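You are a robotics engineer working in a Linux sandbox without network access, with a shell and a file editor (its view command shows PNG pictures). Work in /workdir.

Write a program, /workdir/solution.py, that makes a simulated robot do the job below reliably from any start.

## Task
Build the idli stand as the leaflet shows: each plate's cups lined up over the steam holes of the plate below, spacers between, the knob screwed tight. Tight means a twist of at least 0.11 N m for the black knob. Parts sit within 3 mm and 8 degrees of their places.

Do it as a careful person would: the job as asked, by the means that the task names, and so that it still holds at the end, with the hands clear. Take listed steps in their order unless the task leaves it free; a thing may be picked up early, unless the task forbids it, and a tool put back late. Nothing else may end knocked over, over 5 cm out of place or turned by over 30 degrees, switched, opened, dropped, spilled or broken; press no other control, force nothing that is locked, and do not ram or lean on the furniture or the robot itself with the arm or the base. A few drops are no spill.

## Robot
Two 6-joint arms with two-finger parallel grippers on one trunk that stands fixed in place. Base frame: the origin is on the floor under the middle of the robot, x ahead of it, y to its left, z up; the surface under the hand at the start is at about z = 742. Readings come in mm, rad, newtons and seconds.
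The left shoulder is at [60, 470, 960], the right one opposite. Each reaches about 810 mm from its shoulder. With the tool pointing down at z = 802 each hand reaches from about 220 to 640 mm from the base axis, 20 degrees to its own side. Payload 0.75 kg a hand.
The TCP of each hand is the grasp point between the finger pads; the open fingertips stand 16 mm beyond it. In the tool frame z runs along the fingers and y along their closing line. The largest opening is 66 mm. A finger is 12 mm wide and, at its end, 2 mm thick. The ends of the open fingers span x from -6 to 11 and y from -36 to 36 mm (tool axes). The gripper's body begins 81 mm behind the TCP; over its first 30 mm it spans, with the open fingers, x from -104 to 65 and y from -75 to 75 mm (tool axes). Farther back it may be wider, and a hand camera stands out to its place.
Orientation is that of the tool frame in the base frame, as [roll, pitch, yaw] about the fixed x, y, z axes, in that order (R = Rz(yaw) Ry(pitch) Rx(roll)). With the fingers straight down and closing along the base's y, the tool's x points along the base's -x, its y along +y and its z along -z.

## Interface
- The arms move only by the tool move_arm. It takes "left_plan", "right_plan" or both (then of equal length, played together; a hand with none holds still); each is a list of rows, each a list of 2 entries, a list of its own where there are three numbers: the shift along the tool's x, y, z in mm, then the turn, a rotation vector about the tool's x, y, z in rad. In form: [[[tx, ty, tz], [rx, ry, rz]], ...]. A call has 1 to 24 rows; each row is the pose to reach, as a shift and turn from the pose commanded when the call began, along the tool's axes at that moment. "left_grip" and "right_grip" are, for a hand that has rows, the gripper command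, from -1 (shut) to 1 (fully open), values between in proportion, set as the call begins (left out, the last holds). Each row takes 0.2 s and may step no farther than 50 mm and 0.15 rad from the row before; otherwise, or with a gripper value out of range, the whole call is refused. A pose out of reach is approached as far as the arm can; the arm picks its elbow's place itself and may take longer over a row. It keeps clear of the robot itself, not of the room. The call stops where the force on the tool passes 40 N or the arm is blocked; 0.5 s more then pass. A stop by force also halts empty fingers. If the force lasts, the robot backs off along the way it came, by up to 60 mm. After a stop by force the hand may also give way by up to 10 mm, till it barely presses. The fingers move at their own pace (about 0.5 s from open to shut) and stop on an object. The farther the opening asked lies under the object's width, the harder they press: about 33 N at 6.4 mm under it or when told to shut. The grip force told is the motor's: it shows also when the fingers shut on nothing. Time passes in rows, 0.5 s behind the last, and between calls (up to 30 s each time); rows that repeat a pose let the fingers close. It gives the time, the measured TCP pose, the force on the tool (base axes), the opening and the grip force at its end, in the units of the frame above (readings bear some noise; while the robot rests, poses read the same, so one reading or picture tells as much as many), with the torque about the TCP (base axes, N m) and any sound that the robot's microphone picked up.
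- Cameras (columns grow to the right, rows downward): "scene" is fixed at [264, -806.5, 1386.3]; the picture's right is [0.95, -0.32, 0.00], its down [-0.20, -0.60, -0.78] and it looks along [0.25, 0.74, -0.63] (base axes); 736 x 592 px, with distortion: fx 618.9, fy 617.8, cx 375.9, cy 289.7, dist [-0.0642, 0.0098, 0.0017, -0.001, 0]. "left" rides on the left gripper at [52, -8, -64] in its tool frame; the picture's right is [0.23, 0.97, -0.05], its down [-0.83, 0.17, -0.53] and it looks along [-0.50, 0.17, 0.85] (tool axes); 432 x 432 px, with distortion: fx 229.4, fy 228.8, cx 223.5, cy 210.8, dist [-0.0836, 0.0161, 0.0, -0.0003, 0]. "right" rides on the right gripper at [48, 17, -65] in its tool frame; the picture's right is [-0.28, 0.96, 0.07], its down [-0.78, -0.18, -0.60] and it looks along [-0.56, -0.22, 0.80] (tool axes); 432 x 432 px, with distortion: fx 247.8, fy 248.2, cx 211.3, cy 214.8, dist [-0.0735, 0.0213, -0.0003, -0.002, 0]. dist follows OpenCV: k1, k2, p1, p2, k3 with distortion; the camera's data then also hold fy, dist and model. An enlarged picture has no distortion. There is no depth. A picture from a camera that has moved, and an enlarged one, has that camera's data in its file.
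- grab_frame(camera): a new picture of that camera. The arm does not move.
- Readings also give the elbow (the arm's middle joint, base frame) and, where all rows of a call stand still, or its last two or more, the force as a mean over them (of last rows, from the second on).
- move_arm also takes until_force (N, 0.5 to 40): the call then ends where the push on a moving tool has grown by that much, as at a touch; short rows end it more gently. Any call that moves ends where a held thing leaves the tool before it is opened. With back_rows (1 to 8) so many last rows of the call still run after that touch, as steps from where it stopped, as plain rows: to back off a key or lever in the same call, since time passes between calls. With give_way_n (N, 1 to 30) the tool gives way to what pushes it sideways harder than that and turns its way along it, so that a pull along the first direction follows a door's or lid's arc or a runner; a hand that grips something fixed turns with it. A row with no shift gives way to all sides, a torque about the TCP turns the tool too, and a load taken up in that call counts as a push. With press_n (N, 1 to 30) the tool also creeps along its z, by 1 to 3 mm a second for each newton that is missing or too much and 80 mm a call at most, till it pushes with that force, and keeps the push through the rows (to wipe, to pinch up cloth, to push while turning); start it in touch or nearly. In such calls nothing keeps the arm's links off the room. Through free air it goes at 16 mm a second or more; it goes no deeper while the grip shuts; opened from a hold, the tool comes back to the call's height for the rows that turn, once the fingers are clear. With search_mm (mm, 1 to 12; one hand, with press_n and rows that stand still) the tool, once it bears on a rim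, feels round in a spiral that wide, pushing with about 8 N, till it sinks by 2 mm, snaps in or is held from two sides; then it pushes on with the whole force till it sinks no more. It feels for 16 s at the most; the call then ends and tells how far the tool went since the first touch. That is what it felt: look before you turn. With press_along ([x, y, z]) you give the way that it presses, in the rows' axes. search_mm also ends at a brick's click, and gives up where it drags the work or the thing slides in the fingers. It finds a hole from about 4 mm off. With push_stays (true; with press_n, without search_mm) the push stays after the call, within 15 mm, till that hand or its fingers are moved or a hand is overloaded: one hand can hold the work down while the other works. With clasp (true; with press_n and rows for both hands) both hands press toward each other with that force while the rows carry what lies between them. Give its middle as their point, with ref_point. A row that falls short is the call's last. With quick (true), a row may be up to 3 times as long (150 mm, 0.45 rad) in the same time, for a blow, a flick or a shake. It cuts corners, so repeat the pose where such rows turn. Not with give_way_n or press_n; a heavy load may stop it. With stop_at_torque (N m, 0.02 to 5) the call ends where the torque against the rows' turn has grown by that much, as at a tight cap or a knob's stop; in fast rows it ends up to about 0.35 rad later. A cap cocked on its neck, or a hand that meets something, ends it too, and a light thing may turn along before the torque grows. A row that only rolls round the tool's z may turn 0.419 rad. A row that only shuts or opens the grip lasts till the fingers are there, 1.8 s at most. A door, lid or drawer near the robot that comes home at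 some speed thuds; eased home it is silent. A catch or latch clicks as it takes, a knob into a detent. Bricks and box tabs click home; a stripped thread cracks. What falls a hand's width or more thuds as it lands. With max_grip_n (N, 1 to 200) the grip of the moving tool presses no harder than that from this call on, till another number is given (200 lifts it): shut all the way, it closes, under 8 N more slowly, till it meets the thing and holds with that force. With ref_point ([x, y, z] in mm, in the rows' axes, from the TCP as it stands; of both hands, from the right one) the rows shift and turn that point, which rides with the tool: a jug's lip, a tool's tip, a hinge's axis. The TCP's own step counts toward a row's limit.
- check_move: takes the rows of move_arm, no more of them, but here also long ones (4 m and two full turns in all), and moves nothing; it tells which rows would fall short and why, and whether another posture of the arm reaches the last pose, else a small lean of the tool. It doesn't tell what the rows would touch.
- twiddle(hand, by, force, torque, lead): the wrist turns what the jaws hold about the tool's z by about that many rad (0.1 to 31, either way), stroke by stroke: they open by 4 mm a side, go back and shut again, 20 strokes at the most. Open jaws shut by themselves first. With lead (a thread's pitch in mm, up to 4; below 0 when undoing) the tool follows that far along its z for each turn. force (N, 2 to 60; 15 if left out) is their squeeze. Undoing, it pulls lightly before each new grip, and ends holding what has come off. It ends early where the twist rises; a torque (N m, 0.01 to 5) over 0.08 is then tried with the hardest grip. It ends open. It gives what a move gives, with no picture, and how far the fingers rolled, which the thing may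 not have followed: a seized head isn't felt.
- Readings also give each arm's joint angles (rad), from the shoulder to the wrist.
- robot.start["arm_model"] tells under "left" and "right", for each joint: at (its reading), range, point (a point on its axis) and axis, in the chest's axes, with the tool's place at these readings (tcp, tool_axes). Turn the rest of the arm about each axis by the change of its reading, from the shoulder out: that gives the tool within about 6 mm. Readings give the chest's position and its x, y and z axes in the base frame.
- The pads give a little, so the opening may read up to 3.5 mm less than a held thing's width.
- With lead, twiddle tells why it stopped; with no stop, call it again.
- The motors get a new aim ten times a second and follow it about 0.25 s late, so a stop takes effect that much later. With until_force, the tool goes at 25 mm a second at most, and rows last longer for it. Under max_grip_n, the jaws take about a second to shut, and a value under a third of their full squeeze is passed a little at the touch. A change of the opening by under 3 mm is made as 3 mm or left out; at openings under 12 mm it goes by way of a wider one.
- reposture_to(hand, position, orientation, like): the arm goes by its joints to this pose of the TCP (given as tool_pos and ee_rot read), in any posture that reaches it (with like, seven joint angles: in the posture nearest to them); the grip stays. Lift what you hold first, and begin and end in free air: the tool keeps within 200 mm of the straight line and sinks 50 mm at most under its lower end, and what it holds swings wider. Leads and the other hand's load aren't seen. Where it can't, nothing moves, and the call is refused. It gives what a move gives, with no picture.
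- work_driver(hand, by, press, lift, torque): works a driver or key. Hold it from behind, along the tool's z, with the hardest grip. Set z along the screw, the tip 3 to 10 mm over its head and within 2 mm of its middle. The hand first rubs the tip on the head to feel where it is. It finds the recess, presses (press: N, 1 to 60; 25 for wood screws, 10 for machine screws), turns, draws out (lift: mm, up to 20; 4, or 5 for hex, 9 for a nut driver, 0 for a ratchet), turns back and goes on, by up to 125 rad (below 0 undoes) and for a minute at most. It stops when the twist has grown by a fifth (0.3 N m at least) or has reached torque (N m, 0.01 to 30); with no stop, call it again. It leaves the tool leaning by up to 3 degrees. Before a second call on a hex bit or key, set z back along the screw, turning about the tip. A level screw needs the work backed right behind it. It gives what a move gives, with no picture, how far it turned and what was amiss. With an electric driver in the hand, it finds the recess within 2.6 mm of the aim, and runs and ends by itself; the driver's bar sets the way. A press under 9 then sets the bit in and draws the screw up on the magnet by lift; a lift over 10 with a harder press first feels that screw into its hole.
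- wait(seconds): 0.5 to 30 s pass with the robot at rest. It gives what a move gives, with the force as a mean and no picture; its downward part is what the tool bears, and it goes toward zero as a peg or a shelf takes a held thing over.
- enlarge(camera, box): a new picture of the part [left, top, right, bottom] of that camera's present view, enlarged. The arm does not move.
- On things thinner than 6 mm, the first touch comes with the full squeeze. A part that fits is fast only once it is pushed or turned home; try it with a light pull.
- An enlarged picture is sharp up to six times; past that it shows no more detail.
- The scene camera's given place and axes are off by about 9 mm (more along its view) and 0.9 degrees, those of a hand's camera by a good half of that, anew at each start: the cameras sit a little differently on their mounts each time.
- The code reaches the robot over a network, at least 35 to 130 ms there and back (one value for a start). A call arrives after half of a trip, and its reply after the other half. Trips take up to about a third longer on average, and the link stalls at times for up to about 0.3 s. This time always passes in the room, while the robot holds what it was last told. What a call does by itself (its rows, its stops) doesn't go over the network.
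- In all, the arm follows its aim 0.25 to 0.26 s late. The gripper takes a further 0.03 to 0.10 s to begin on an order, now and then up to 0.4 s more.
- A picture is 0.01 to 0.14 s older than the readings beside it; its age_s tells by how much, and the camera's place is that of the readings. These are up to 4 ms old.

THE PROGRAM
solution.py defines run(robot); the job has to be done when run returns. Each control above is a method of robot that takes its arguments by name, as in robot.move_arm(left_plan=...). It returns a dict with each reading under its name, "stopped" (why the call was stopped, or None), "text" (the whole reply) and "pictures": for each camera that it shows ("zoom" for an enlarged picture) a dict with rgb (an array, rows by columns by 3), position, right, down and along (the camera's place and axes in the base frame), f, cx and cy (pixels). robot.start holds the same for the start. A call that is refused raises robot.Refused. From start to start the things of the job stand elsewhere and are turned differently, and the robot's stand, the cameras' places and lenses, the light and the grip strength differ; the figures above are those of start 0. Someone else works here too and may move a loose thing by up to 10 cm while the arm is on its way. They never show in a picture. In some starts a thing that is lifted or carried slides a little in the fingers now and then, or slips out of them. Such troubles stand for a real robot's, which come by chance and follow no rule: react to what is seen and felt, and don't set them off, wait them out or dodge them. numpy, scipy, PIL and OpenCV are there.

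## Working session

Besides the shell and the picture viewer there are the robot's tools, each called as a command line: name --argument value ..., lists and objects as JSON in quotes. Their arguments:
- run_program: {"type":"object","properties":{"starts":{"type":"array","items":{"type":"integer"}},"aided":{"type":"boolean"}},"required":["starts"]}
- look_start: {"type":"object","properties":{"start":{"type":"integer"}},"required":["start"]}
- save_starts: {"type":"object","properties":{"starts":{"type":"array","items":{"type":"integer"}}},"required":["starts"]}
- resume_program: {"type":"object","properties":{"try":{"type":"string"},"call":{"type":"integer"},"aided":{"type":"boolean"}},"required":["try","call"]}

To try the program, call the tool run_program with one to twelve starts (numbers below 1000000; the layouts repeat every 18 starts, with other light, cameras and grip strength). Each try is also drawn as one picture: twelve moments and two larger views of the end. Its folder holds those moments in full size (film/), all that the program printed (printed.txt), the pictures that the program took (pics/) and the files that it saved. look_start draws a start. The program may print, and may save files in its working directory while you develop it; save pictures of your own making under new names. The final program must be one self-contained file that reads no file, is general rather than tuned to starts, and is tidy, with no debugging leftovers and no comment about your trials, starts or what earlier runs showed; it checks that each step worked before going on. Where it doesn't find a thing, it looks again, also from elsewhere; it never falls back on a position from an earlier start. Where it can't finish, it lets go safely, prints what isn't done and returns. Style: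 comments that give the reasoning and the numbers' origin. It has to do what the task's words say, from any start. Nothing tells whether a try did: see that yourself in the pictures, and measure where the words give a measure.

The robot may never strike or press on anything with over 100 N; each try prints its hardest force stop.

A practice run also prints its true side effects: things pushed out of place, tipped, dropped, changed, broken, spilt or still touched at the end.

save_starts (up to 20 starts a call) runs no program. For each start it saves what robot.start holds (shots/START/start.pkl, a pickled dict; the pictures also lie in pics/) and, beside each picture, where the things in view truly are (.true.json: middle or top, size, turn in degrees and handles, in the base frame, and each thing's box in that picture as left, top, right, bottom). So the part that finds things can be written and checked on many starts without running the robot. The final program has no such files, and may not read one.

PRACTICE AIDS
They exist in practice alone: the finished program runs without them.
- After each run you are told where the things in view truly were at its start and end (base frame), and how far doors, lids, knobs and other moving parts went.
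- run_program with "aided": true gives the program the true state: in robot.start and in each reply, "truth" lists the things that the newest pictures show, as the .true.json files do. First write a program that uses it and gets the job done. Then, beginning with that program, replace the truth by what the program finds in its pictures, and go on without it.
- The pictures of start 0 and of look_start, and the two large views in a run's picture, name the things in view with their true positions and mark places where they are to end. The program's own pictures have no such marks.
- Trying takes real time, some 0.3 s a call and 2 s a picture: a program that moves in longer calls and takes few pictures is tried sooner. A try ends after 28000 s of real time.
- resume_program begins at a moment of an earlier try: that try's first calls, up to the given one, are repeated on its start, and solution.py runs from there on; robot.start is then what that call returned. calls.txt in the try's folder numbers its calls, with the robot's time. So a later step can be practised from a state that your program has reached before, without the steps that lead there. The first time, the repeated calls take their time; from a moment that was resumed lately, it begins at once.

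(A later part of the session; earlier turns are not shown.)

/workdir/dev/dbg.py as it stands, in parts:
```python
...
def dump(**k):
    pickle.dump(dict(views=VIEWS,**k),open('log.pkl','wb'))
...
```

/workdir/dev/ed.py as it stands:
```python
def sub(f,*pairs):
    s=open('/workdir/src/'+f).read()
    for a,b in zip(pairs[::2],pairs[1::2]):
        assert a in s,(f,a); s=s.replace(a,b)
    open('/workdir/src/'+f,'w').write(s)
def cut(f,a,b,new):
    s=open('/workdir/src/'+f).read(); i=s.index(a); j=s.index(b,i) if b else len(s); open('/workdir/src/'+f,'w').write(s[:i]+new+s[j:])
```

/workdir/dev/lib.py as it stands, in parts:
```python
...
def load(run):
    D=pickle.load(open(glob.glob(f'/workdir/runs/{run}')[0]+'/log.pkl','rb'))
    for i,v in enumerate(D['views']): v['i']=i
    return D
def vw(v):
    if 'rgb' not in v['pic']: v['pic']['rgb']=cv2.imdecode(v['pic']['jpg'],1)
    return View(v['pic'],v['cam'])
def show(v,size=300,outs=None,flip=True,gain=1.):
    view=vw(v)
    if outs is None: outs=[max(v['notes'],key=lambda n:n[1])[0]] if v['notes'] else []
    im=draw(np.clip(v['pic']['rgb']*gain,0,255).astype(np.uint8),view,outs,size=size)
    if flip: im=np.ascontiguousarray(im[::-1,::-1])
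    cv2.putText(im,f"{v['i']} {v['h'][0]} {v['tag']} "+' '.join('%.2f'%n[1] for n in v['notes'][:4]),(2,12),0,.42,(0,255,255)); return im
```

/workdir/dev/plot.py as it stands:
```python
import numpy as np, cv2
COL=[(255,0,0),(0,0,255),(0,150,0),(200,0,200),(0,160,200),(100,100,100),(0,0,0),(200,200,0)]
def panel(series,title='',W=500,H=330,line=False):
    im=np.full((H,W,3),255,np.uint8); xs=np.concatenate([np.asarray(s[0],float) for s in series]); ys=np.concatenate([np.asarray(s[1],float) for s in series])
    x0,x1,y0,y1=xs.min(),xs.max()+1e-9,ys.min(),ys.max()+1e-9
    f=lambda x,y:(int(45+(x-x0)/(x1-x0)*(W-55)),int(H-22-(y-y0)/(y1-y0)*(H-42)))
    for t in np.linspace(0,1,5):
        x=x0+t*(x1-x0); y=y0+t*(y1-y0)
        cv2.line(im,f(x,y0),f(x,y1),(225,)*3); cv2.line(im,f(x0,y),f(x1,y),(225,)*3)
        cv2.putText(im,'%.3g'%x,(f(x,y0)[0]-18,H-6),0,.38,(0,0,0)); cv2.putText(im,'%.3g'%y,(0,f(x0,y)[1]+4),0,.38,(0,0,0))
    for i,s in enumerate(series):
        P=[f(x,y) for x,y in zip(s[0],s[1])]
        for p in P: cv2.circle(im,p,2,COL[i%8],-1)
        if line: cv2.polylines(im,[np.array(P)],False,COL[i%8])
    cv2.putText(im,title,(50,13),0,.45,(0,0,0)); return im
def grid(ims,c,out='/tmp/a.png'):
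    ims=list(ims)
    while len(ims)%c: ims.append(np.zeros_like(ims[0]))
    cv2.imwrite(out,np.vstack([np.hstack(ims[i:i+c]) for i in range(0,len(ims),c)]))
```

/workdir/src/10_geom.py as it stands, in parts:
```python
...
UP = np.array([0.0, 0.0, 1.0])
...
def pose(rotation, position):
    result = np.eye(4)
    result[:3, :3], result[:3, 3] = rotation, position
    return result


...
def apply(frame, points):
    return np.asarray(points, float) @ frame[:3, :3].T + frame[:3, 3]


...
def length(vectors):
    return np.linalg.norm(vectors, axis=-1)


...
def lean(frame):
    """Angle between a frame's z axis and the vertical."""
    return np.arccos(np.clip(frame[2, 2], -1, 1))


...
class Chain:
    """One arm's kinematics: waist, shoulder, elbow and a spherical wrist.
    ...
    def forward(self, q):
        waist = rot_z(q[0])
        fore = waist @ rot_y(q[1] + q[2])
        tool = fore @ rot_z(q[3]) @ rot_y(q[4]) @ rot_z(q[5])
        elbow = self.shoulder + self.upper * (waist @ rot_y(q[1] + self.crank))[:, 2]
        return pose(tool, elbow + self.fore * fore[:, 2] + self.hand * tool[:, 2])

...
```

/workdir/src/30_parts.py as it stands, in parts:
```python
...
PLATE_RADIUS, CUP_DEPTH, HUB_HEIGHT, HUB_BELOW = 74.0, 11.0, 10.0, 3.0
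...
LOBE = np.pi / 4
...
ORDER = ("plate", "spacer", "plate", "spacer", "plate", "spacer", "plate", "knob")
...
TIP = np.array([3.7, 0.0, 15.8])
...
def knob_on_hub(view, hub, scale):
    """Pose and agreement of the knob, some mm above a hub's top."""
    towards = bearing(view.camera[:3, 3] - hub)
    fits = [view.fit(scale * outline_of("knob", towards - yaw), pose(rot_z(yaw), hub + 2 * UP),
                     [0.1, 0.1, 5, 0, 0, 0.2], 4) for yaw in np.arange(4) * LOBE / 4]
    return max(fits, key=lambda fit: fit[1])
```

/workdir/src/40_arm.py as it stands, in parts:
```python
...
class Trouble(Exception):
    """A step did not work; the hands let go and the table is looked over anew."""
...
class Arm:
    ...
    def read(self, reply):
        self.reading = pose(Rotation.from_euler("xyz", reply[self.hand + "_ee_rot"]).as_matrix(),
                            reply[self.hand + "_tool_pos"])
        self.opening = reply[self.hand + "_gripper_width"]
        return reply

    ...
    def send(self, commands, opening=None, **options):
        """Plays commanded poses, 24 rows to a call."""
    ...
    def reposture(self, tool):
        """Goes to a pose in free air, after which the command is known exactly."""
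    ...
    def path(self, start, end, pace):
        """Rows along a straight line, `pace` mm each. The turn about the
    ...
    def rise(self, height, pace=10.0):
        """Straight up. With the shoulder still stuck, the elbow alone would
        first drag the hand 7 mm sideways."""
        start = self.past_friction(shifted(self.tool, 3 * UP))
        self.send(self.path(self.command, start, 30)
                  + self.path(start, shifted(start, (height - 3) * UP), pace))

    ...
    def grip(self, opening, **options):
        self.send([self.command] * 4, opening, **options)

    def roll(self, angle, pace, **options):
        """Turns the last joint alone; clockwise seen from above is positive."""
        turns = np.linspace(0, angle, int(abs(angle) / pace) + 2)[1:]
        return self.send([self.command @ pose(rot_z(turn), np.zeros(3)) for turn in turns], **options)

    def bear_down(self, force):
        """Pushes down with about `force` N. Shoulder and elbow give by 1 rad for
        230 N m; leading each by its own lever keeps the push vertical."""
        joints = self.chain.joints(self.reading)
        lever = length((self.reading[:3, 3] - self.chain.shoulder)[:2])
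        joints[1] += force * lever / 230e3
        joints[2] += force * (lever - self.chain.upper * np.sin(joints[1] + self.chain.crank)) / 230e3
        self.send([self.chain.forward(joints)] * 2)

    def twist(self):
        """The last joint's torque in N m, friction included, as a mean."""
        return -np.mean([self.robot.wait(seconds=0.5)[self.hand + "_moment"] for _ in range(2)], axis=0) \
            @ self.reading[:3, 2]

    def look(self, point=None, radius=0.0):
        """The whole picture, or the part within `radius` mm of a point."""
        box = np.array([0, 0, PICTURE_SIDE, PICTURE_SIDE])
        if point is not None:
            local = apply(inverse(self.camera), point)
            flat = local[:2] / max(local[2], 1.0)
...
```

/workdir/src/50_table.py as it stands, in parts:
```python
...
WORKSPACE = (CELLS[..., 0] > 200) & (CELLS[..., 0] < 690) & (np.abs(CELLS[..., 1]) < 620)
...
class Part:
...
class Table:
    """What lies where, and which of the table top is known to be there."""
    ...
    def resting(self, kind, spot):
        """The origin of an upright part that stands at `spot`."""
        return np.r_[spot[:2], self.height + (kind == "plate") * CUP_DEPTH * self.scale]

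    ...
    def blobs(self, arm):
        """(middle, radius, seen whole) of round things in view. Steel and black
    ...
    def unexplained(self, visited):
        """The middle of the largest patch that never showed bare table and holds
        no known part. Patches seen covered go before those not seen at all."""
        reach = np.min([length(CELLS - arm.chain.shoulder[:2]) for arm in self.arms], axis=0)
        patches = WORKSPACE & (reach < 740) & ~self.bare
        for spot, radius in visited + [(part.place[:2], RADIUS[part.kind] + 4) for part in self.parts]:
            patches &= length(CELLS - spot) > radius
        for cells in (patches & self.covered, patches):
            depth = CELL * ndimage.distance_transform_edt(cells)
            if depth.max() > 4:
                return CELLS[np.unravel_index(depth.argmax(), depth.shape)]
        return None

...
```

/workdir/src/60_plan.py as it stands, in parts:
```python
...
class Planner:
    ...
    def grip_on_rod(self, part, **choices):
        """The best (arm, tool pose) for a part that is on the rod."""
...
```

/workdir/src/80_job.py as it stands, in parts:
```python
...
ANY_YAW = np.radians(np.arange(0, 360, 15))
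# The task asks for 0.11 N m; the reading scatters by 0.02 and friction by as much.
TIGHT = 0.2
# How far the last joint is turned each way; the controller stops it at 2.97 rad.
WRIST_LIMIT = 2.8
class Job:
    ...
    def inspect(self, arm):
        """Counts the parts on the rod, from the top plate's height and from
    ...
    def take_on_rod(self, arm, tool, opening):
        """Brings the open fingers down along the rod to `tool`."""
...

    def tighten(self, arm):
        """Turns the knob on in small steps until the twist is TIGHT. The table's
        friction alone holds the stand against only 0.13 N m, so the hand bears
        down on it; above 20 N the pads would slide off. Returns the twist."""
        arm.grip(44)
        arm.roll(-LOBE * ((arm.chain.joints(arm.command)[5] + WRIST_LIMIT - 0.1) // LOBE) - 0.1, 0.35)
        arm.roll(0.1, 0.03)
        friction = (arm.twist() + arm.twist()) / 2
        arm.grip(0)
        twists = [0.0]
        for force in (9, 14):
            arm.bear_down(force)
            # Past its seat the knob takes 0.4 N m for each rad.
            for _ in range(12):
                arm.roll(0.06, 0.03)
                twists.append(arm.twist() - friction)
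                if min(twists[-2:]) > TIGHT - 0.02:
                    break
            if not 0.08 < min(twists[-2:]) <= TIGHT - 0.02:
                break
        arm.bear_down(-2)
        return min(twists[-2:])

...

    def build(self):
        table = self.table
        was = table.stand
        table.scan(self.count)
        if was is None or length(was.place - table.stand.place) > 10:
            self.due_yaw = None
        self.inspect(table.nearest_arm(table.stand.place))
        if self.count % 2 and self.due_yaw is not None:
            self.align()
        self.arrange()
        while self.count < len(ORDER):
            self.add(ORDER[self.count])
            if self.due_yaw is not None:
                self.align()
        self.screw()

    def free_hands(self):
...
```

```bash
cd /workdir && for s in 2 4; do echo == $s; grep -E 'align|Looking|Error|reaches|unexpl' runs/022_start$s/printed.txt | cut -c1-220; grep -v '^\s*$' runs/022_start$s/printed.txt | grep -A400 'add.*knob' | awk '/twist ->/{printf "%s ",$NF; next}{print}' | cut -c1-200 | sed 's/  */ /g' | head -32; done
```

```text
== 2
44s v32   unexplained -> [668. 258.]
47s v34   reaches -> no tilt 0.60 turn -0.02 slack 0.02
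47s v34   reaches -> no tilt 0.60 turn -0.02 slack 0.02
47s v34   reaches -> no tilt 0.70 turn -0.02 slack 0.07
47s v34   reaches -> no tilt 0.60 turn -0.02 slack 0.02
47s v34   reaches -> no tilt 0.70 turn -0.02 slack 0.07
51s v34   reaches -> yes tilt 0.00 turn 0.08 slack 0.48
216s v55   reaches -> yes tilt 0.20 turn 0.01 slack 0.36
216s v55   reaches -> yes tilt 0.10 turn -0.51 slack 0.48
353s v82 align error 0.6
479s v111 align error 0.0
601s v138 align error -0.4
605s v138   reaches -> yes tilt 0.10 turn 0.08 slack 0.33
Looking the table over again: the stand cannot be made out where it was.
1007s v182   unexplained -> [668. 248.]
Looking the table over again: no knob is to be seen.
1064s v208   unexplained -> [668. 270.]
1068s v212   unexplained -> [672. 114.]
1072s v216   unexplained -> [672. 182.]
1077s v221   unexplained -> [ 214. -118.]
1083s v230   unexplained -> [448.  -8.]
1088s v231   unexplained -> [ 212. -256.]
1092s v237   unexplained -> [ 214. -484.]
1095s v238   unexplained -> [ 214. -420.]
1099s v243   unexplained -> [ 212. -332.]
1103s v245   unexplained -> [ 212. -194.]
1106s v248   unexplained -> [212. -56.]
1110s v252   unexplained -> [212.   6.]
Looking the table over again: the stand cannot be made out where it was.
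1224s v293   unexplained -> [668. 254.]
1228s v295   unexplained -> [670. 132.]
1231s v296   unexplained -> [214. -98.]
1240s v297   unexplained -> [676. -92.]
1243s v301   unexplained -> [438.   4.]
1252s v303   unexplained -> [668.  70.]
1256s v314   unexplained -> [ 212. -406.]
1265s v315   unexplained -> [ 214. -468.]
1267s v316   unexplained -> [ 212. -344.]
1270s v317   unexplained -> [ 212. -282.]
1274s v321   unexplained -> [ 212. -220.]
1277s v323   unexplained -> [212. -36.]
601s v138 add =========== knob
605s v138 reaches -> yes tilt 0.10 turn 0.08 slack 0.33
612s v142 knob_on_hub -> [ 0.03 -0.01 -7.03] 0.01
612s v142 inspect -> right count 7 [341.65 -32.69 848.11] lean [ 0.38 -0.08] yaw -150.2 z/s 112.1 [-0.06 -0.08 0.01 -0.06]
622s v145 find_tip -> [341.25 -31.83 871.9 ] rel [-0.4 0.85 -0.51] 0.64 0.68 0.68
622s v146 pick right knob[ 259. -191. 739.] tilt 0.10 turn 0.09 slack 0.35
628s v148 track -> knob w 44.1 [0.84] [ 0.33 -0.52 0. ] [ 0. 0. -0.04]
634s v148 lower -> True gap [0.34 0.57 0.07] lag -2.5 tilt 0.10 turn 0.09 slack 0.35 w 44.1
637s v149 track -> knob w 26.5 [0.66] [ 0.07 -0.04 -0.34] [-0.11 0.36 0.07]
644s v150 track -> knob w 26.5 [0.64] [-0.04 0.01 0. ] [ 0.04 0.06 -0.02]
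656s v151 lower -> True gap [ 0.12 -0.61 -0.15] lag -4.1 tilt 0.10 turn 0.05 slack 0.53 w 26.5
656s v151 lower -> True gap [ 0.12 -0.61 -8.91] lag -4.1 tilt 0.10 turn 0.05 slack 0.54 w 26.5
657s v151 lower -> True gap [ 0.21 -0.3 -0.11] lag -4.2 tilt 0.10 turn 0.05 slack 0.53 w 26.5
665s v155 knob_on_hub -> [-0.25 0.03 6.07] 0.71
665s v155 inspect -> right count 8 [341.62 -32.62 848.09] lean [ 0.13 -0.14] yaw -150.3 z/s 112.1 [0.64 0.71 0.28 0.06]
665s v155 screw =========== 
672s v155 lower -> True gap [-0.07 -0.49 -0.01] lag -4.3 tilt 0.00 turn 0.04 slack 0.48 w 49.9
674s v155 lower -> True gap [-0.54 -1.2 -1.76] lag -8.2 tilt 0.00 turn 0.04 slack 0.47 w 49.9
-0.004 -0.018 0.060 0.042 0.047 0.057 0.047 0.055 0.019 0.079 0.074 0.062 0.073 0.060 801s v155 tighten -> 0.071
-0.001 0.030 0.027 0.063 0.060 0.042 0.026 0.068 0.058 0.019 -0.005 0.031 0.046 0.056 863s v155 tighten -> 0.032
0.008 -0.011 0.057 0.081 0.069 0.064 0.076 0.088 0.091 0.121 0.122 0.128 0.164 0.144 0.172 0.184 0.221 938s v155 tighten -> 0.186
Looking the table over again: the stand cannot be made out where it was.
1007s v182 unexplained -> [668. 248.]
1007s v182 scan -> foot[373. -58. 739.]
1010s v184 knob_on_hub -> [0. 0. 1.43] 0.25
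1010s v184 inspect -> right count 7 [373.3 -56.76 847.84] lean [0.05 0.41] yaw -145.5 z/s 111.8 [0.13 0.14 0.25 0.25]
1010s v184 add =========== knob
Looking the table over again: no knob is to be seen.
1064s v208 unexplained -> [668. 270.]
1068s v212 unexplained -> [672. 114.]
1072s v216 unexplained -> [672. 182.]
1077s v221 unexplained -> [ 214. -118.]
== 4
45s v39   unexplained -> [644. 216.]
259s v85 align error -1.1
Looking the table over again: the right arm did not finish a move (stopped in row 5 (right hand): the held thing left the tool; the commanded pose is now the measured one).
416s v136   unexplained -> [644. 214.]
486s v152 align error -0.0
490s v152   reaches -> no tilt 0.50 turn 0.72 slack 0.23
490s v152   reaches -> no tilt 0.50 turn -0.69 slack 0.22
490s v152   reaches -> no tilt 0.50 turn -0.87 slack 0.32
490s v152   reaches -> no tilt 0.50 turn 0.89 slack 0.33
490s v152   reaches -> yes tilt 0.50 turn -1.04 slack 0.38
490s v152   reaches -> no tilt 0.60 turn 0.89 slack 0.24
490s v152   reaches -> no tilt 0.60 turn -0.87 slack 0.22
490s v152   reaches -> no tilt 0.00 turn -0.01 slack 0.35
490s v152   reaches -> no tilt 0.00 turn 0.16 slack 0.35
490s v152   reaches -> no tilt 0.00 turn -0.18 slack 0.35
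490s v152   reaches -> no tilt 0.10 turn -0.01 slack 0.29
490s v152   reaches -> no tilt 0.10 turn -0.01 slack 0.41
490s v152   reaches -> no tilt 0.10 turn 0.16 slack 0.29
490s v152   reaches -> no tilt 0.10 turn -0.18 slack 0.29
490s v152   reaches -> no tilt 0.10 turn 0.16 slack 0.41
490s v152   reaches -> no tilt 0.10 turn -0.19 slack 0.41
490s v152   reaches -> no tilt 0.00 turn -0.36 slack 0.35
490s v152   reaches -> no tilt 0.00 turn 0.33 slack 0.35
490s v152   reaches -> no tilt 0.10 turn 0.33 slack 0.29
490s v152   reaches -> no tilt 0.10 turn -0.36 slack 0.29
490s v152   reaches -> no tilt 0.10 turn 0.34 slack 0.41
490s v152   reaches -> no tilt 0.10 turn -0.36 slack 0.41
490s v152   reaches -> no tilt 0.20 turn -0.01 slack 0.21
490s v152   reaches -> no tilt 0.20 turn -0.01 slack 0.39
490s v152   reaches -> no tilt 0.20 turn -0.18 slack 0.22
490s v152   reaches -> no tilt 0.20 turn 0.16 slack 0.21
490s v152   reaches -> no tilt 0.20 turn 0.16 slack 0.39
490s v152   reaches -> no tilt 0.20 turn -0.19 slack 0.39
490s v152   reaches -> no tilt 0.00 turn 0.51 slack 0.35
490s v152   reaches -> no tilt 0.00 turn -0.53 slack 0.35
490s v152   reaches -> no tilt 0.10 turn -0.53 slack 0.30
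490s v152   reaches -> no tilt 0.10 turn 0.51 slack 0.30
490s v152   reaches -> no tilt 0.20 turn 0.33 slack 0.22
490s v152   reaches -> no tilt 0.20 turn -0.36 slack 0.22
490s v152   reaches -> no tilt 0.20 turn 0.34 slack 0.41
490s v152   reaches -> no tilt 0.20 turn -0.36 slack 0.41
490s v152   reaches -> no tilt 0.10 turn 0.51 slack 0.40
490s v152   reaches -> no tilt 0.10 turn -0.53 slack 0.40
490s v152   reaches -> no tilt 0.30 turn -0.01 slack 0.23
490s v152   reaches -> no tilt 0.20 turn -0.53 slack 0.23
490s v152   reaches -> no tilt 0.20 turn 0.51 slack 0.23
490s v152   reaches -> no tilt 0.20 turn -0.53 slack 0.43
490s v152   reaches -> no tilt 0.20 turn 0.51 slack 0.43
490s v152   reaches -> no tilt 0.30 turn 0.16 slack 0.23
490s v152   reaches -> no tilt 0.30 turn -0.19 slack 0.23
490s v152   reaches -> no tilt 0.00 turn 0.68 slack 0.35
490s v152   reaches -> no tilt 0.00 turn -0.70 slack 0.35
490s v152   reaches -> no tilt 0.10 turn 0.68 slack 0.30
490s v152   reaches -> no tilt 0.10 turn -0.70 slack 0.31
490s v152   reaches -> no tilt 0.10 turn 0.68 slack 0.40
490s v152   reaches -> no tilt 0.10 turn -0.71 slack 0.40
490s v152   reaches -> no tilt 0.30 turn 0.34 slack 0.26
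490s v152   reaches -> no tilt 0.30 turn -0.36 slack 0.26
490s v152   reaches -> no tilt 0.20 turn 0.68 slack 0.25
490s v152   reaches -> no tilt 0.20 turn -0.70 slack 0.25
490s v152   reaches -> no tilt 0.20 turn -0.71 slack 0.43
490s v152   reaches -> no tilt 0.20 turn 0.69 slack 0.43
490s v152   reaches -> no tilt 0.30 turn 0.51 slack 0.30
490s v152   reaches -> no tilt 0.30 turn -0.54 slack 0.29
490s v152   reaches -> no tilt 0.00 turn 0.86 slack 0.36
490s v152   reaches -> no tilt 0.00 turn -0.88 slack 0.36
490s v152   reaches -> no tilt 0.10 turn 0.85 slack 0.31
490s v152   reaches -> no tilt 0.10 turn -0.88 slack 0.31
490s v152   reaches -> no tilt 0.10 turn 0.86 slack 0.39
490s v152   reaches -> no tilt 0.10 turn -0.88 slack 0.39
490s v152   reaches -> no tilt 0.30 turn 0.69 slack 0.35
490s v152   reaches -> no tilt 0.30 turn -0.71 slack 0.34
490s v152   reaches -> no tilt 0.20 turn 0.85 slack 0.26
490s v152   reaches -> no tilt 0.20 turn -0.87 slack 0.26
490s v152   reaches -> no tilt 0.20 turn 0.86 slack 0.42
490s v152   reaches -> no tilt 0.20 turn -0.88 slack 0.42
490s v152   reaches -> no tilt 0.00 turn 1.03 slack 0.36
490s v152   reaches -> no tilt 0.00 turn -1.05 slack 0.36
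490s v152   reaches -> no tilt 0.10 turn 1.03 slack 0.32
490s v152   reaches -> no tilt 0.10 turn -1.05 slack 0.32
490s v152   reaches -> no tilt 0.10 turn 1.03 slack 0.39
490s v152   reaches -> no tilt 0.10 turn -1.06 slack 0.38
490s v152   reaches -> no tilt 0.30 turn 0.85 slack 0.20
490s v152   reaches -> yes tilt 0.30 turn -0.87 slack 0.21
490s v152   reaches -> no tilt 0.30 turn 0.86 slack 0.41
490s v152   reaches -> no tilt 0.30 turn -0.89 slack 0.40
490s v152   reaches -> no tilt 0.20 turn -1.05 slack 0.28
490s v152   reaches -> no tilt 0.20 turn 1.02 slack 0.28
490s v152   reaches -> no tilt 0.40 turn 0.69 slack 0.24
490s v152   reaches -> no tilt 0.40 turn -0.71 slack 0.23
490s v152   reaches -> no tilt 0.20 turn 1.03 slack 0.41
490s v152   reaches -> no tilt 0.20 turn -1.06 slack 0.40
490s v152   reaches -> no tilt 0.00 turn 1.20 slack 0.36
490s v152   reaches -> no tilt 0.00 turn -1.23 slack 0.36
490s v152   reaches -> no tilt 0.10 turn 1.20 slack 0.33
490s v152   reaches -> no tilt 0.10 turn -1.22 slack 0.34
490s v152   reaches -> no tilt 0.10 turn -1.23 slack 0.38
490s v152   reaches -> no tilt 0.10 turn 1.21 slack 0.38
490s v152   reaches -> no tilt 0.30 turn 1.04 slack 0.42
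490s v152   reaches -> no tilt 0.30 turn -1.06 slack 0.42
490s v152   reaches -> no tilt 0.40 turn 0.87 slack 0.32
490s v152   reaches -> no tilt 0.40 turn -0.89 slack 0.31
490s v152   reaches -> no tilt 0.40 turn 0.51 slack 0.17
490s v152   reaches -> no tilt 0.20 turn -1.22 slack 0.31
490s v152   reaches -> no tilt 0.20 turn -1.23 slack 0.39
490s v152   reaches -> no tilt 0.20 turn 1.21 slack 0.39
490s v152   reaches -> no tilt 0.40 turn -1.06 slack 0.40
490s v152   reaches -> no tilt 0.40 turn 1.04 slack 0.41
490s v152   reaches -> no tilt 0.00 turn 1.38 slack 0.36
490s v152   reaches -> no tilt 0.00 turn -1.40 slack 0.36
490s v152   reaches -> no tilt 0.30 turn -1.24 slack 0.39
490s v152   reaches -> no tilt 0.30 turn 1.21 slack 0.39
490s v152   reaches -> no tilt 0.10 turn 1.37 slack 0.35
490s v152   reaches -> no tilt 0.10 turn -1.40 slack 0.35
490s v152   reaches -> no tilt 0.10 turn 1.38 slack 0.37
490s v152   reaches -> no tilt 0.10 turn -1.40 slack 0.37
490s v152   reaches -> no tilt 0.50 turn 0.87 slack 0.23
490s v152   reaches -> no tilt 0.50 turn -0.89 slack 0.22
490s v152   reaches -> no tilt 0.40 turn -0.54 slack 0.16
490s v152   reaches -> no tilt 0.20 turn 1.38 slack 0.37
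490s v152   reaches -> no tilt 0.20 turn -1.41 slack 0.37
490s v152   reaches -> no tilt 0.40 turn 1.22 slack 0.39
490s v152   reaches -> no tilt 0.40 turn -1.24 slack 0.39
490s v152   reaches -> no tilt 0.30 turn 1.39 slack 0.37
490s v152   reaches -> no tilt 0.30 turn -1.41 slack 0.36
490s v152   reaches -> no tilt 0.00 turn 1.55 slack 0.36
490s v152   reaches -> no tilt 0.00 turn -1.57 slack 0.36
490s v152   reaches -> no tilt 0.10 turn 1.55 slack 0.36
490s v152   reaches -> no tilt 0.10 turn -1.58 slack 0.36
490s v152   reaches -> no tilt 0.20 turn 1.56 slack 0.35
490s v152   reaches -> no tilt 0.20 turn -1.58 slack 0.35
490s v152   reaches -> yes tilt 0.30 turn 1.56 slack 0.34
490s v152   reaches -> no tilt 0.00 turn -1.75 slack 0.36
490s v152   reaches -> no tilt 0.00 turn 1.73 slack 0.36
490s v152   reaches -> no tilt 0.10 turn -1.75 slack 0.35
490s v152   reaches -> no tilt 0.10 turn 1.73 slack 0.35
636s v179 align error 0.1
636s v179   reaches -> yes tilt 0.50 turn 0.23 slack 0.21
636s v179   reaches -> yes tilt 0.60 turn 0.23 slack 0.21
640s v179   reaches -> yes tilt 0.10 turn -0.44 slack 0.39
Looking the table over again: the right arm did not finish a move (stopped in row 19 (right hand): the force on the tool passed its limit at 40 N (the readings are from after the stop); the commanded pose is now the meas
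636s v179 add =========== knob
636s v179 reaches -> yes tilt 0.50 turn 0.23 slack 0.21
636s v179 reaches -> yes tilt 0.60 turn 0.23 slack 0.21
640s v179 reaches -> yes tilt 0.10 turn -0.44 slack 0.39
643s v181 knob_on_hub -> [ 0. -0.03 -10.51] 0.04
643s v181 inspect -> right count 7 [437.25 -78.54 848.51] lean [0.36 0.04] yaw -178.8 z/s 112.0 [0.04 -0.03 -0.01 -0.01]
652s v184 find_tip -> [437.4 -78.56 872.33] rel [ 0.15 -0.02 -0.36] 0.67 0.67 0.50
652s v185 pick right knob[ 281. -115. 740.] tilt 0.10 turn -0.43 slack 0.41
659s v187 track -> knob w 44.0 [0.85] [0.16 0.24 0. ] [0. 0. 0.12]
666s v187 lower -> True gap [-0.55 -0.79 0.78] lag -2.6 tilt 0.10 turn -0.43 slack 0.42 w 44.0
669s v188 track -> knob w 26.2 [0.66] [ 0.29 -0.63 -0.25] [ 0.18 0.08 -0.14]
676s v189 track -> knob w 26.2 [0.63] [ 0.02 -0.09 -0.1 ] [-0.17 0.08 -0.07]
689s v190 lower -> True gap [ 0.07 0.21 -0.13] lag -4.6 tilt 0.09 turn -0.02 slack 0.44 w 26.2
689s v190 lower -> True gap [ 0.07 0.21 -8.82] lag -4.6 tilt 0.09 turn -0.02 slack 0.45 w 26.2
690s v190 lower -> True gap [ 0.24 -0.06 0.18] lag -4.4 tilt 0.09 turn -0.02 slack 0.44 w 26.2
694s v192 knob_on_hub -> [-0.2 -0.13 5.9 ] 0.79
694s v192 inspect -> right count 8 [437.9 -78.48 848.33] lean [0. 0.2] yaw -178.8 z/s 111.8 [0.64 0.79 0.27 0.37]
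694s v192 screw =========== 
702s v192 lower -> True gap [ 0.17 0.49 -0.16] lag -3.8 tilt 0.00 turn -0.01 slack 0.37 w 50.0
704s v192 lower -> True gap [-0.13 0.01 0.16] lag -2.9 tilt 0.00 turn -0.01 slack 0.37 w 50.0
0.018 -0.002 0.021 0.043 0.004 0.031 0.016 0.013 0.037 0.072 0.027 0.041 0.068 0.085 814s v192 tighten -> 0.060
0.013 -0.018 0.029 0.018 0.012 0.029 0.036 0.059 0.048 0.062 0.009 0.012 0.041 0.055 1023s v192 tighten -> 0.044
0.031 0.010 0.008 0.041 0.032 0.033 0.033 0.033 0.024 0.036 0.036 0.011 0.027 0.025 1155s v192 tighten -> 0.005
Looking the table over again: the right arm did not finish a move (stopped in row 19 (right hand): the force on the tool passed its limit at 40 N (the readings are from after the stop); the commanded 
Traceback (most recent call last):
 File "solution.py", line 1552, in do
 self.build()
 ~~~~~~~~~~^^
 File "solution.py", line 1535, in build
 self.screw()
 ~~~~~~~~~~^^
 File "solution.py", line 1614, in g
```

```bash
cd /workdir && sed -i "/spy(Arm,'reaches'/d" dev/dbg2.py; awk '$1>672 && $1<765' runs/022_start2/steps.txt | sed 's/  */ /g;s/<[a-z_]*//' | cut -c1-150; echo; awk '$1>703 && $1<750' runs/022_start4/steps.txt | sed 's/  */ /g;s/<[a-z_]*//' | cut -c1-150
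```

```text
672.6 r trim 1 tip [339.2 -37.1 877.7] ax [-0.2 -0.4] yaw 149.3 lead [ 3 -2 -11 1 3 6] F [2.1, 1.5, 4.1] w 49.9 
673.3 r trim 1 tip [338.9 -37.2 874.8] ax [-0.3 -0.5] yaw 149.3 lead [ 3 -1 -12 1 0 6] F [-0.3, 0.2, 3.5] w 49.9 
674.1 r trim 1 tip [339. -37. 871.7] ax [-0.4 -0.7] yaw 149.4 lead [ 3 -3 -23 1 2 7] F [-6.6, -11.0, -1.1] w 49.9 
675.7 r grip 4 tip [338.7 -36. 871.3] ax [-0.5 -0.6] yaw 149.4 lead [ 2 -5 -20 -1 2 7] F [2.8, 2.2, 3.7] w 26.5 
676.7 r bear_down 2 tip [338.8 -36.1 871.3] ax [-0.5 -0.6] yaw 149.4 lead [0 0 0 0 0 0] F [2.6, 3.8, 10.2] w 26.5 
686.1 r roll 24 tip [341.8 -28.7 870.8] ax [-0.4 -0.3] yaw -12.1 lead [ 1 2 -4 -2 8 6] F [2.8, 1.9, 4.7] w 26.5 
687.7 r grip 4 tip [340.3 -31.2 867.1] ax [-0.7 -0.8] yaw -12.1 lead [ 1 0 -13 -2 7 6] F [2.0, 1.5, 4.0] w 44.5 
691.5 r roll 16 tip [342.2 -35.3 863.1] ax [-1. -1.5] yaw -57.8 lead [ 1 -6 -17 2 4 -6] F [-1.3, -1.1, 1.6] w 44.5 
693.0 r grip 4 tip [341.2 -34.1 863.4] ax [-1. -1.5] yaw -57.2 lead [ -1 -7 -14 1 3 2] F [-6.7, -8.8, 0.7] w 26.1 
694.0 r bear_down 2 tip [341.3 -34.2 863.4] ax [-1. -1.5] yaw -57.2 lead [0 0 0 0 0 0] F [3.8, 5.4, 10.9] w 26.1 
709.2 r roll 46 tip [341.8 -37.9 861.2] ax [-1.3 -2. ] yaw -12.2 lead [10 0 -8 1 -3 13] F [2.4, 1.1, 9.5] w 26.1 
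711.2 r grip 4 tip [341.9 -37.4 860.9] ax [-1.4 -1.8] yaw -12.1 lead [11 0 -8 -2 0 15] F [4.8, 6.5, 1.6] w 44.1 
715.0 r roll 16 tip [340.7 -37.1 856. ] ax [-1.3 -2.2] yaw -57.2 lead [ 2 -9 -10 1 5 2] F [0.8, 0.7, 1.1] w 44.1 
716.6 r grip 4 tip [341.2 -37.7 855.7] ax [-1.3 -2.2] yaw -57.1 lead [ 3 -8 -12 2 6 6] F [4.0, 5.8, 3.6] w 23.8 
717.6 r bear_down 2 tip [341.3 -37.8 855.7] ax [-1.3 -2.2] yaw -57.1 lead [0 0 0 0 0 0] F [3.2, 4.6, 9.4] w 23.8 
733.9 r roll 46 tip [343.1 -42.3 853.1] ax [-1.6 -2.8] yaw -12.5 lead [12 -1 -7 3 -3 12] F [1.1, -2.0, 5.5] w 23.0 
736.4 r grip 4 tip [343. -42.1 853. ] ax [-1.7 -2.8] yaw -12.5 lead [13 -3 -5 1 -5 13] F [2.6, 3.0, 1.7] w 44.1 
740.1 r roll 16 tip [341. -41.6 848.4] ax [-1.6 -2.9] yaw -57.9 lead [ 3 -6 -15 2 8 -5] F [0.6, -0.3, 3.2] w 44.1 
741.7 r grip 4 tip [341. -42. 847.9] ax [-1.7 -2.9] yaw -57.6 lead [ 3 -6 -17 2 9 0] F [1.9, 3.5, 1.9] w 22.2 
742.7 r bear_down 2 tip [341.2 -42. 847.9] ax [-1.7 -2.9] yaw -57.4 lead [0 0 1 0 0 3] F [3.5, 5.5, 10.2] w 22.2 
748.8 r roll 46 tip [341.1 -46.9 847.3] ax [-1.7 -2.7] yaw -142.8 lead [0 0 0 0 0 0] F [2.8, 3.6, -0.1] w 22.2 stopped in row 14 (right hand): the tor
750.8 r grip 4 tip [340.2 -46.5 847.4] ax [-1.7 -2.7] yaw -142.7 lead [-1 1 -2 -2 1 0] F [2.8, 4.0, 1.5] w 44.1 
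751.9 r roll 3 tip [344.3 -46. 847.3] ax [-1.6 -3.1] yaw -92.4 lead [ 3 0 1 5 -4 -6] F [-0.9, -3.8, 0.1] w 43.7 
753.3 r roll 4 tip [343.6 -45.7 847.3] ax [-1.6 -3. ] yaw -97.6 lead [ 2 0 1 4 -3 4] F [0.4, -0.2, 0.8] w 44.1 
759.2 r grip 4 tip [342.6 -44.5 847. ] ax [-1.5 -2.9] yaw -97.3 lead [-1 -1 1 3 -1 6] F [2.4, 4.3, -0.2] w 21.4 
760.2 r bear_down 2 tip [342.8 -44.5 847. ] ax [-1.5 -2.9] yaw -97.1 lead [ 0 20 10 1 1 3] F [-4.0, -6.3, 8.9] w 21.4 
761.4 r roll 3 tip [342.7 -44.5 847. ] ax [-1.5 -2.9] yaw -99.6 lead [ 0 19 11 1 0 19] F [-1.4, -2.0, 8.2] w 21.4 
764.7 r roll 3 tip [342.6 -44.4 846.9] ax [-1.5 -2.8] yaw -103.2 lead [ 0 20 10 0 2 16] F [2.5, 4.5, 8.7] w 21.4 

703.6 r trim 1 tip [435.3 -80.7 876. ] ax [0.3 0.2] yaw 135.1 lead [ 2 -13 15 1 -15 -1] F [1.8, 1.8, 3.2] w 50.0 
704.4 r trim 1 tip [435. -81.2 873.6] ax [0.3 0.2] yaw 135.1 lead [ 2 -12 13 1 -14 -1] F [1.6, 2.3, 4.0] w 50.0 
706.0 r grip 4 tip [434.5 -81.4 872.2] ax [0.2 0.2] yaw 135.1 lead [ 2 -13 10 1 -12 -2] F [3.5, 3.6, 4.3] w 26.2 
707.0 r bear_down 2 tip [434.4 -81.5 872.1] ax [0.2 0.2] yaw 135.1 lead [ 0 1 -1 0 1 0] F [-7.1, -8.9, 5.3] w 26.2 
715.6 r roll 23 tip [439.3 -74.4 871.7] ax [0.4 0.3] yaw -20.3 lead [ 0 -3 4 0 2 8] F [2.7, 2.5, 6.5] w 26.2 
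717.2 r grip 4 tip [438.1 -75.5 868.4] ax [ 0.1 -0.1] yaw -20.8 lead [-1 -6 -2 1 3 -1] F [2.1, 0.8, 2.5] w 44.2 
721.0 r roll 16 tip [438.9 -78.9 863.7] ax [-0.6 -0.7] yaw -66.1 lead [ 0 -17 2 1 -6 -6] F [-3.4, -3.1, 0.2] w 44.2 
722.8 r grip 4 tip [438.2 -78.6 862.1] ax [-0.7 -0.8] yaw -65.9 lead [ -1 -19 2 -1 -6 -3] F [-8.9, -11.1, 0.6] w 24.4 
723.8 r bear_down 2 tip [438.3 -78.5 861.8] ax [-0.7 -0.8] yaw -65.9 lead [ 0 -1 1 0 0 0] F [-6.2, -9.0, 6.1] w 24.4 
735.5 r roll 46 tip [437.5 -80.1 859.7] ax [-1.2 -1.4] yaw -20.7 lead [ 6 -8 7 1 -12 8] F [-5.1, -6.6, 7.4] w 24.0 
737.1 r grip 4 tip [435.8 -79.4 854.8] ax [-1.4 -1.7] yaw -20.8 lead [ 2 -16 5 3 -9 1] F [-4.0, -4.3, 1.7] w 44.0 
740.9 r roll 16 tip [436.8 -81.7 850.1] ax [-1.7 -1.8] yaw -66.3 lead [ 2 -19 -5 0 1 -8] F [-0.4, -1.2, 0.1] w 44.0 
742.5 r grip 4 tip [437. -81.9 850.1] ax [-1.6 -1.8] yaw -65.9 lead [ 2 -20 -4 2 0 -1] F [2.1, 2.6, -0.1] w 21.8 
743.5 r bear_down 2 tip [437. -81.9 849.8] ax [-1.7 -1.7] yaw -65.9 lead [ 1 0 -2 -2 2 1] F [-8.1, -8.2, 4.0] w 21.8 
```

```bash
cd /workdir/dev && cat >> lib.py <<'EOF'

class FakeArm(Arm):
    def __init__(s,D,v):
        s.hand=v['h']; s.chain=Chain(D['start'],s.hand); s.zero_errors,s.base,s.mount,_=D['arms'][s.hand=='right']; s.reading=v['reading']; s.opening=v['w']; s.v=v; s.side=1 if s.hand=='left' else -1
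    def look(s,*a): return vw(s.v)
def faketable(D):
    T=Table([]); T.survey.scale,T.survey.table=D['scale'],D['table']; return T
EOF
cat > g10.py <<'EOF'
from lib import *
D=load('022_start2'); ims=[show(D['views'][i],260) for i in (155,157,159,161,184)]
D=load('022_start4'); T=faketable(D)
for v in [v for v in D['views'] if v['tag']=='blobs'][:12]: T.blobs(FakeArm(D,v))
m=np.dstack([WORKSPACE*80,T.bare*200,T.covered*200]).astype(np.uint8)[::-1,::-1]
m=cv2.resize(m,(1300,557),interpolation=cv2.INTER_NEAREST)
cv2.imwrite('/tmp/a.png',np.vstack([np.hstack(ims),m]))
EOF
python g10.py
```

```text
(no output)
```

View /tmp/a.png

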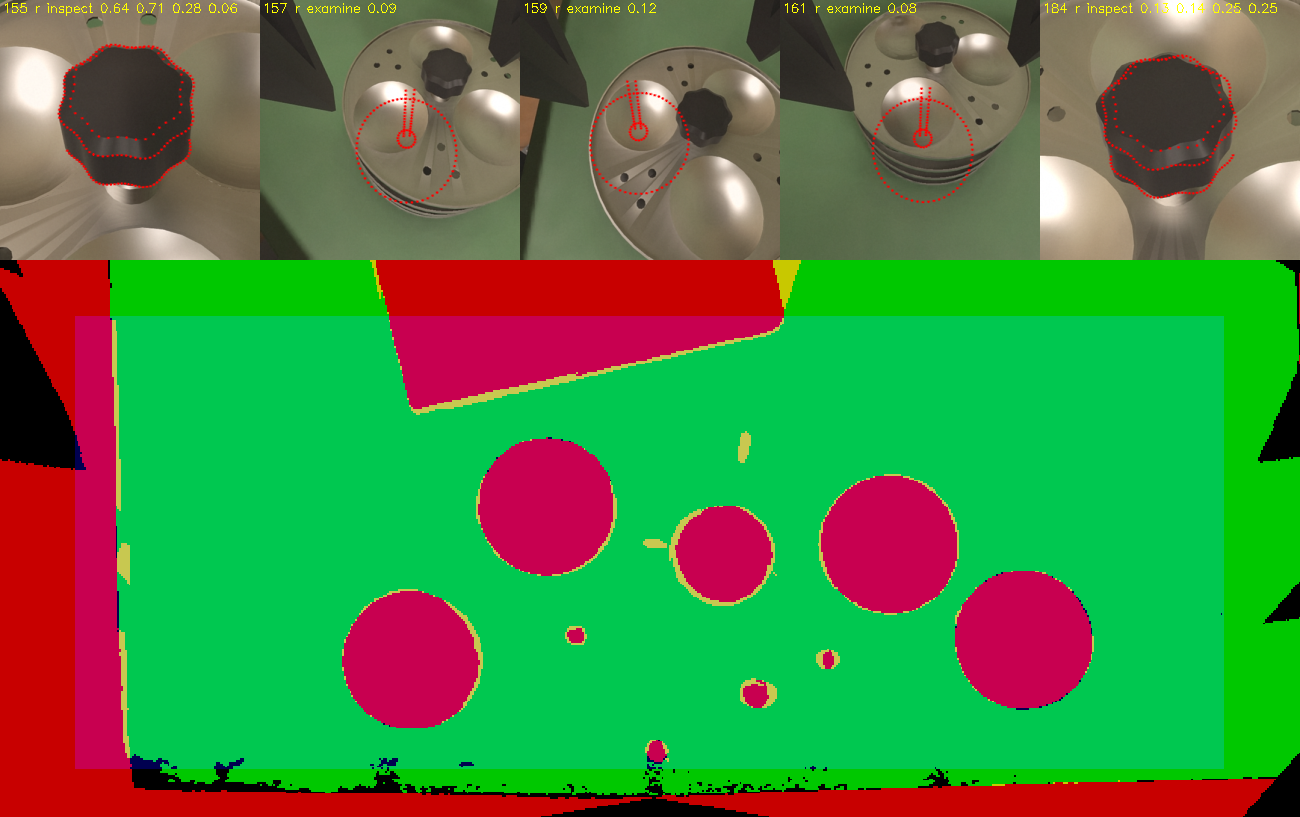

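```bash
cd /workdir && cat > /tmp/e.py <<'EOF'
import sys; sys.path.insert(0,'/workdir/dev')
from ed import *
cut('40_arm.py','    def bear_down(','    def look(','''    def bear_down(self, force):
        """Pushes down with about `force` N. Shoulder and elbow give by 1 rad for
        230 N m; leading each by its own lever keeps the push vertical."""
        joints = self.chain.joints(self.reading)
        lever = length((self.reading[:3, 3] - self.chain.shoulder)[:2])
        joints[1] += force * lever / 230e3
        joints[2] += force * (lever - self.chain.upper * np.sin(joints[1] + self.chain.crank)) / 230e3
        self.send([self.chain.forward(joints)])

    def balance(self):
        """Takes up the 8 N that the motors leave of the arm's weight. Held by
        friction alone, the hand would creep down whenever it rolls."""
        self.bear_down(-8)

    def twist(self):
        """The last joint's torque in N m, its own friction included."""
        return -self.reading[:3, 2] @ self.robot.wait(seconds=1.0)[self.hand + "_moment"]

''')
sub('30_parts.py','[0.1, 0.1, 5, 0, 0, 0.2]','[0.7, 0.7, 5, 0, 0, 0.2]')
sub('50_table.py','''        no known part. Patches seen covered go before those not seen at all."""''','''        no known part. Covered patches with table all round them go first."""''',
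'''        for cells in (patches & self.covered, patches):''','''        enclosed = ndimage.binary_fill_holes(self.bare | ~self.covered)
        for cells in (patches & self.covered & enclosed, patches):''')
cut('80_job.py','    def tighten(','    def build(','''    def wind_back(self, arm):
        """Opens and rolls back by whole lobes, as far as the last joint goes."""
        arm.balance()
        arm.grip(50)
        arm.roll(-LOBE * ((arm.chain.joints(arm.command)[5] + WRIST_LIMIT) // LOBE), 0.35)

    def tighten(self, arm):
        """Turns the knob on in small steps until it is tight, and returns the
        twist reached. The table's friction alone holds the stand against only
        0.13 N m, so the hand bears down; above 20 N the pads would slide off."""
        arm.roll(-0.08, 0.1)
        arm.roll(0.08, 0.03)
        friction = (arm.twist() + arm.twist()) / 2
        arm.grip(0)
        twists = [0.0]
        for force in (9, 14):
            arm.bear_down(force)
            # Past its seat the knob takes 0.4 N m for each rad: 0.025 a step.
            for _ in range(12):
                arm.roll(0.06, 0.03)
                twists.append(arm.twist() - friction)
                if min(twists[-2:]) > TIGHT:
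                    return min(twists[-2:])
            if np.mean(twists[-4:]) < TIGHT / 2:
                break
        return min(twists[-2:])

    def screw(self):
        """Runs the knob down, about five turns, in strokes of the last joint.
        Lets go early if the hand strays from the knob's head."""
        table, axis = self.table, TIP * [0, 1, 1]
        # The fingers go on two lobes, with the wrist's axis on the rod's.
        arm, tool = self.planner.grip_on_rod(Part("knob", self.knob), tilts=[0.0], point=axis)
        self.take_on_rod(arm, tool, 50)
        resists = False
        for _ in range(10):
            strayed = apply(arm.tool, axis) - apply(table.top_plate, HUB_HEIGHT * table.scale * UP)
            if length(strayed[:2]) > 8 or not 4 < strayed[2] < 20 or lean(arm.tool) < np.pi - 0.05:
                break
            if resists:
                self.twist, resists = self.tighten(arm), False
                if self.twist > TIGHT:
                    break
            else:
                arm.grip(0)
                if not 20 < arm.opening < 34:
                    raise Trouble("the knob is not between the fingers")
                arm.bear_down(-2)
                stroke = WRIST_LIMIT - arm.chain.joints(arm.command)[5]
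                resists = bool(arm.roll(stroke, 0.12, stop_at_torque=0.08)["stopped"])
            self.wind_back(arm)
        arm.balance()
        arm.grip(50)
        arm.rise(45)
        self.inspect(arm)

    def knob_gap(self):
        return self.knob[2, 3] - apply(self.table.top_plate, HUB_HEIGHT * self.table.scale * UP)[2]

''')
sub('80_job.py','''        self.screw()

''','''        for _ in range(4):
            if self.count == len(ORDER) and self.twist <= TIGHT:
                self.screw()
        if self.count < len(ORDER) or self.twist <= TIGHT or self.knob_gap() > 3.5:
            raise Trouble("the knob is not screwed home")

''','''# The task asks for 0.11 N m; the reading scatters by 0.02 and friction by as much.
TIGHT = 0.2''','''# The task asks for 0.11 N m; the reading scatters by 0.02, friction by as much.
TIGHT = 0.18''')
EOF
python /tmp/e.py && cp dev/dbg2.py /tmp/d.py && cat >> /tmp/d.py <<'EOF'
def run(robot):
    D=pickle.load(open('/workdir/runs/022_start%d/log.pkl'%(2 if robot.start['time']<680 else 4),'rb'))
    class R:
        start=D['start']
        def __getattr__(s,n): return getattr(robot,n)
    J=Job(R()); T=J.table
    T.survey.scale,T.survey.table,T.room=D['scale'],D['table'],D['room']; now=robot.wait(seconds=.5)
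    for a,x in zip(J.arms,D['arms']):
        a.zero_errors,a.base,a.mount,_=x; a.read(now); a.reposture(a.tool)
    p=np.array([341.6,-32.6,848] if robot.start['time']<680 else [437.9,-78.5,848]); T.top_plate=pose(np.eye(3),p); T.stand=Part('foot',pose(np.eye(3),T.resting('foot',p)))
    try:
        J.inspect(J.arms[1])
        for _ in range(3):
            if J.twist<=TIGHT: J.screw()
        J.free_hands()
    except BaseException: traceback.print_exc()
    dump(); print('\n'*30+' '*2500)
EOF
sed -i "s/robot.start\['time'\]/robot.wait(seconds=.5)['time']/g" /tmp/d.py; ./mk.sh dev/dbg.py /tmp/d.py; grep -E ' 66[45]\.[0-9] s' runs/022_start2/calls.txt; grep -E ' 69[34]\.[0-9] s' runs/022_start4/calls.txt
cat > dev/pl.sh <<'EOF'
#!/bin/bash
# pl.sh run pattern [n]: printed log from pattern on
grep -v '^\s*$' /workdir/runs/$1/printed.txt | grep -A400 -m1 -E "$2" | awk '/twist ->/{printf "%s ",$NF; next}{print}' | sed 's/  */ /g' | cut -c1-${4:-230} | head -${3:-30}
EOF
chmod +x dev/pl.sh
```

```text
1706 solution.py
649 664.8 s move_arm
650 664.8 s enlarge
651 665.0 s enlarge
766 693.9 s move_arm
767 694.0 s enlarge
768 694.1 s enlarge
```

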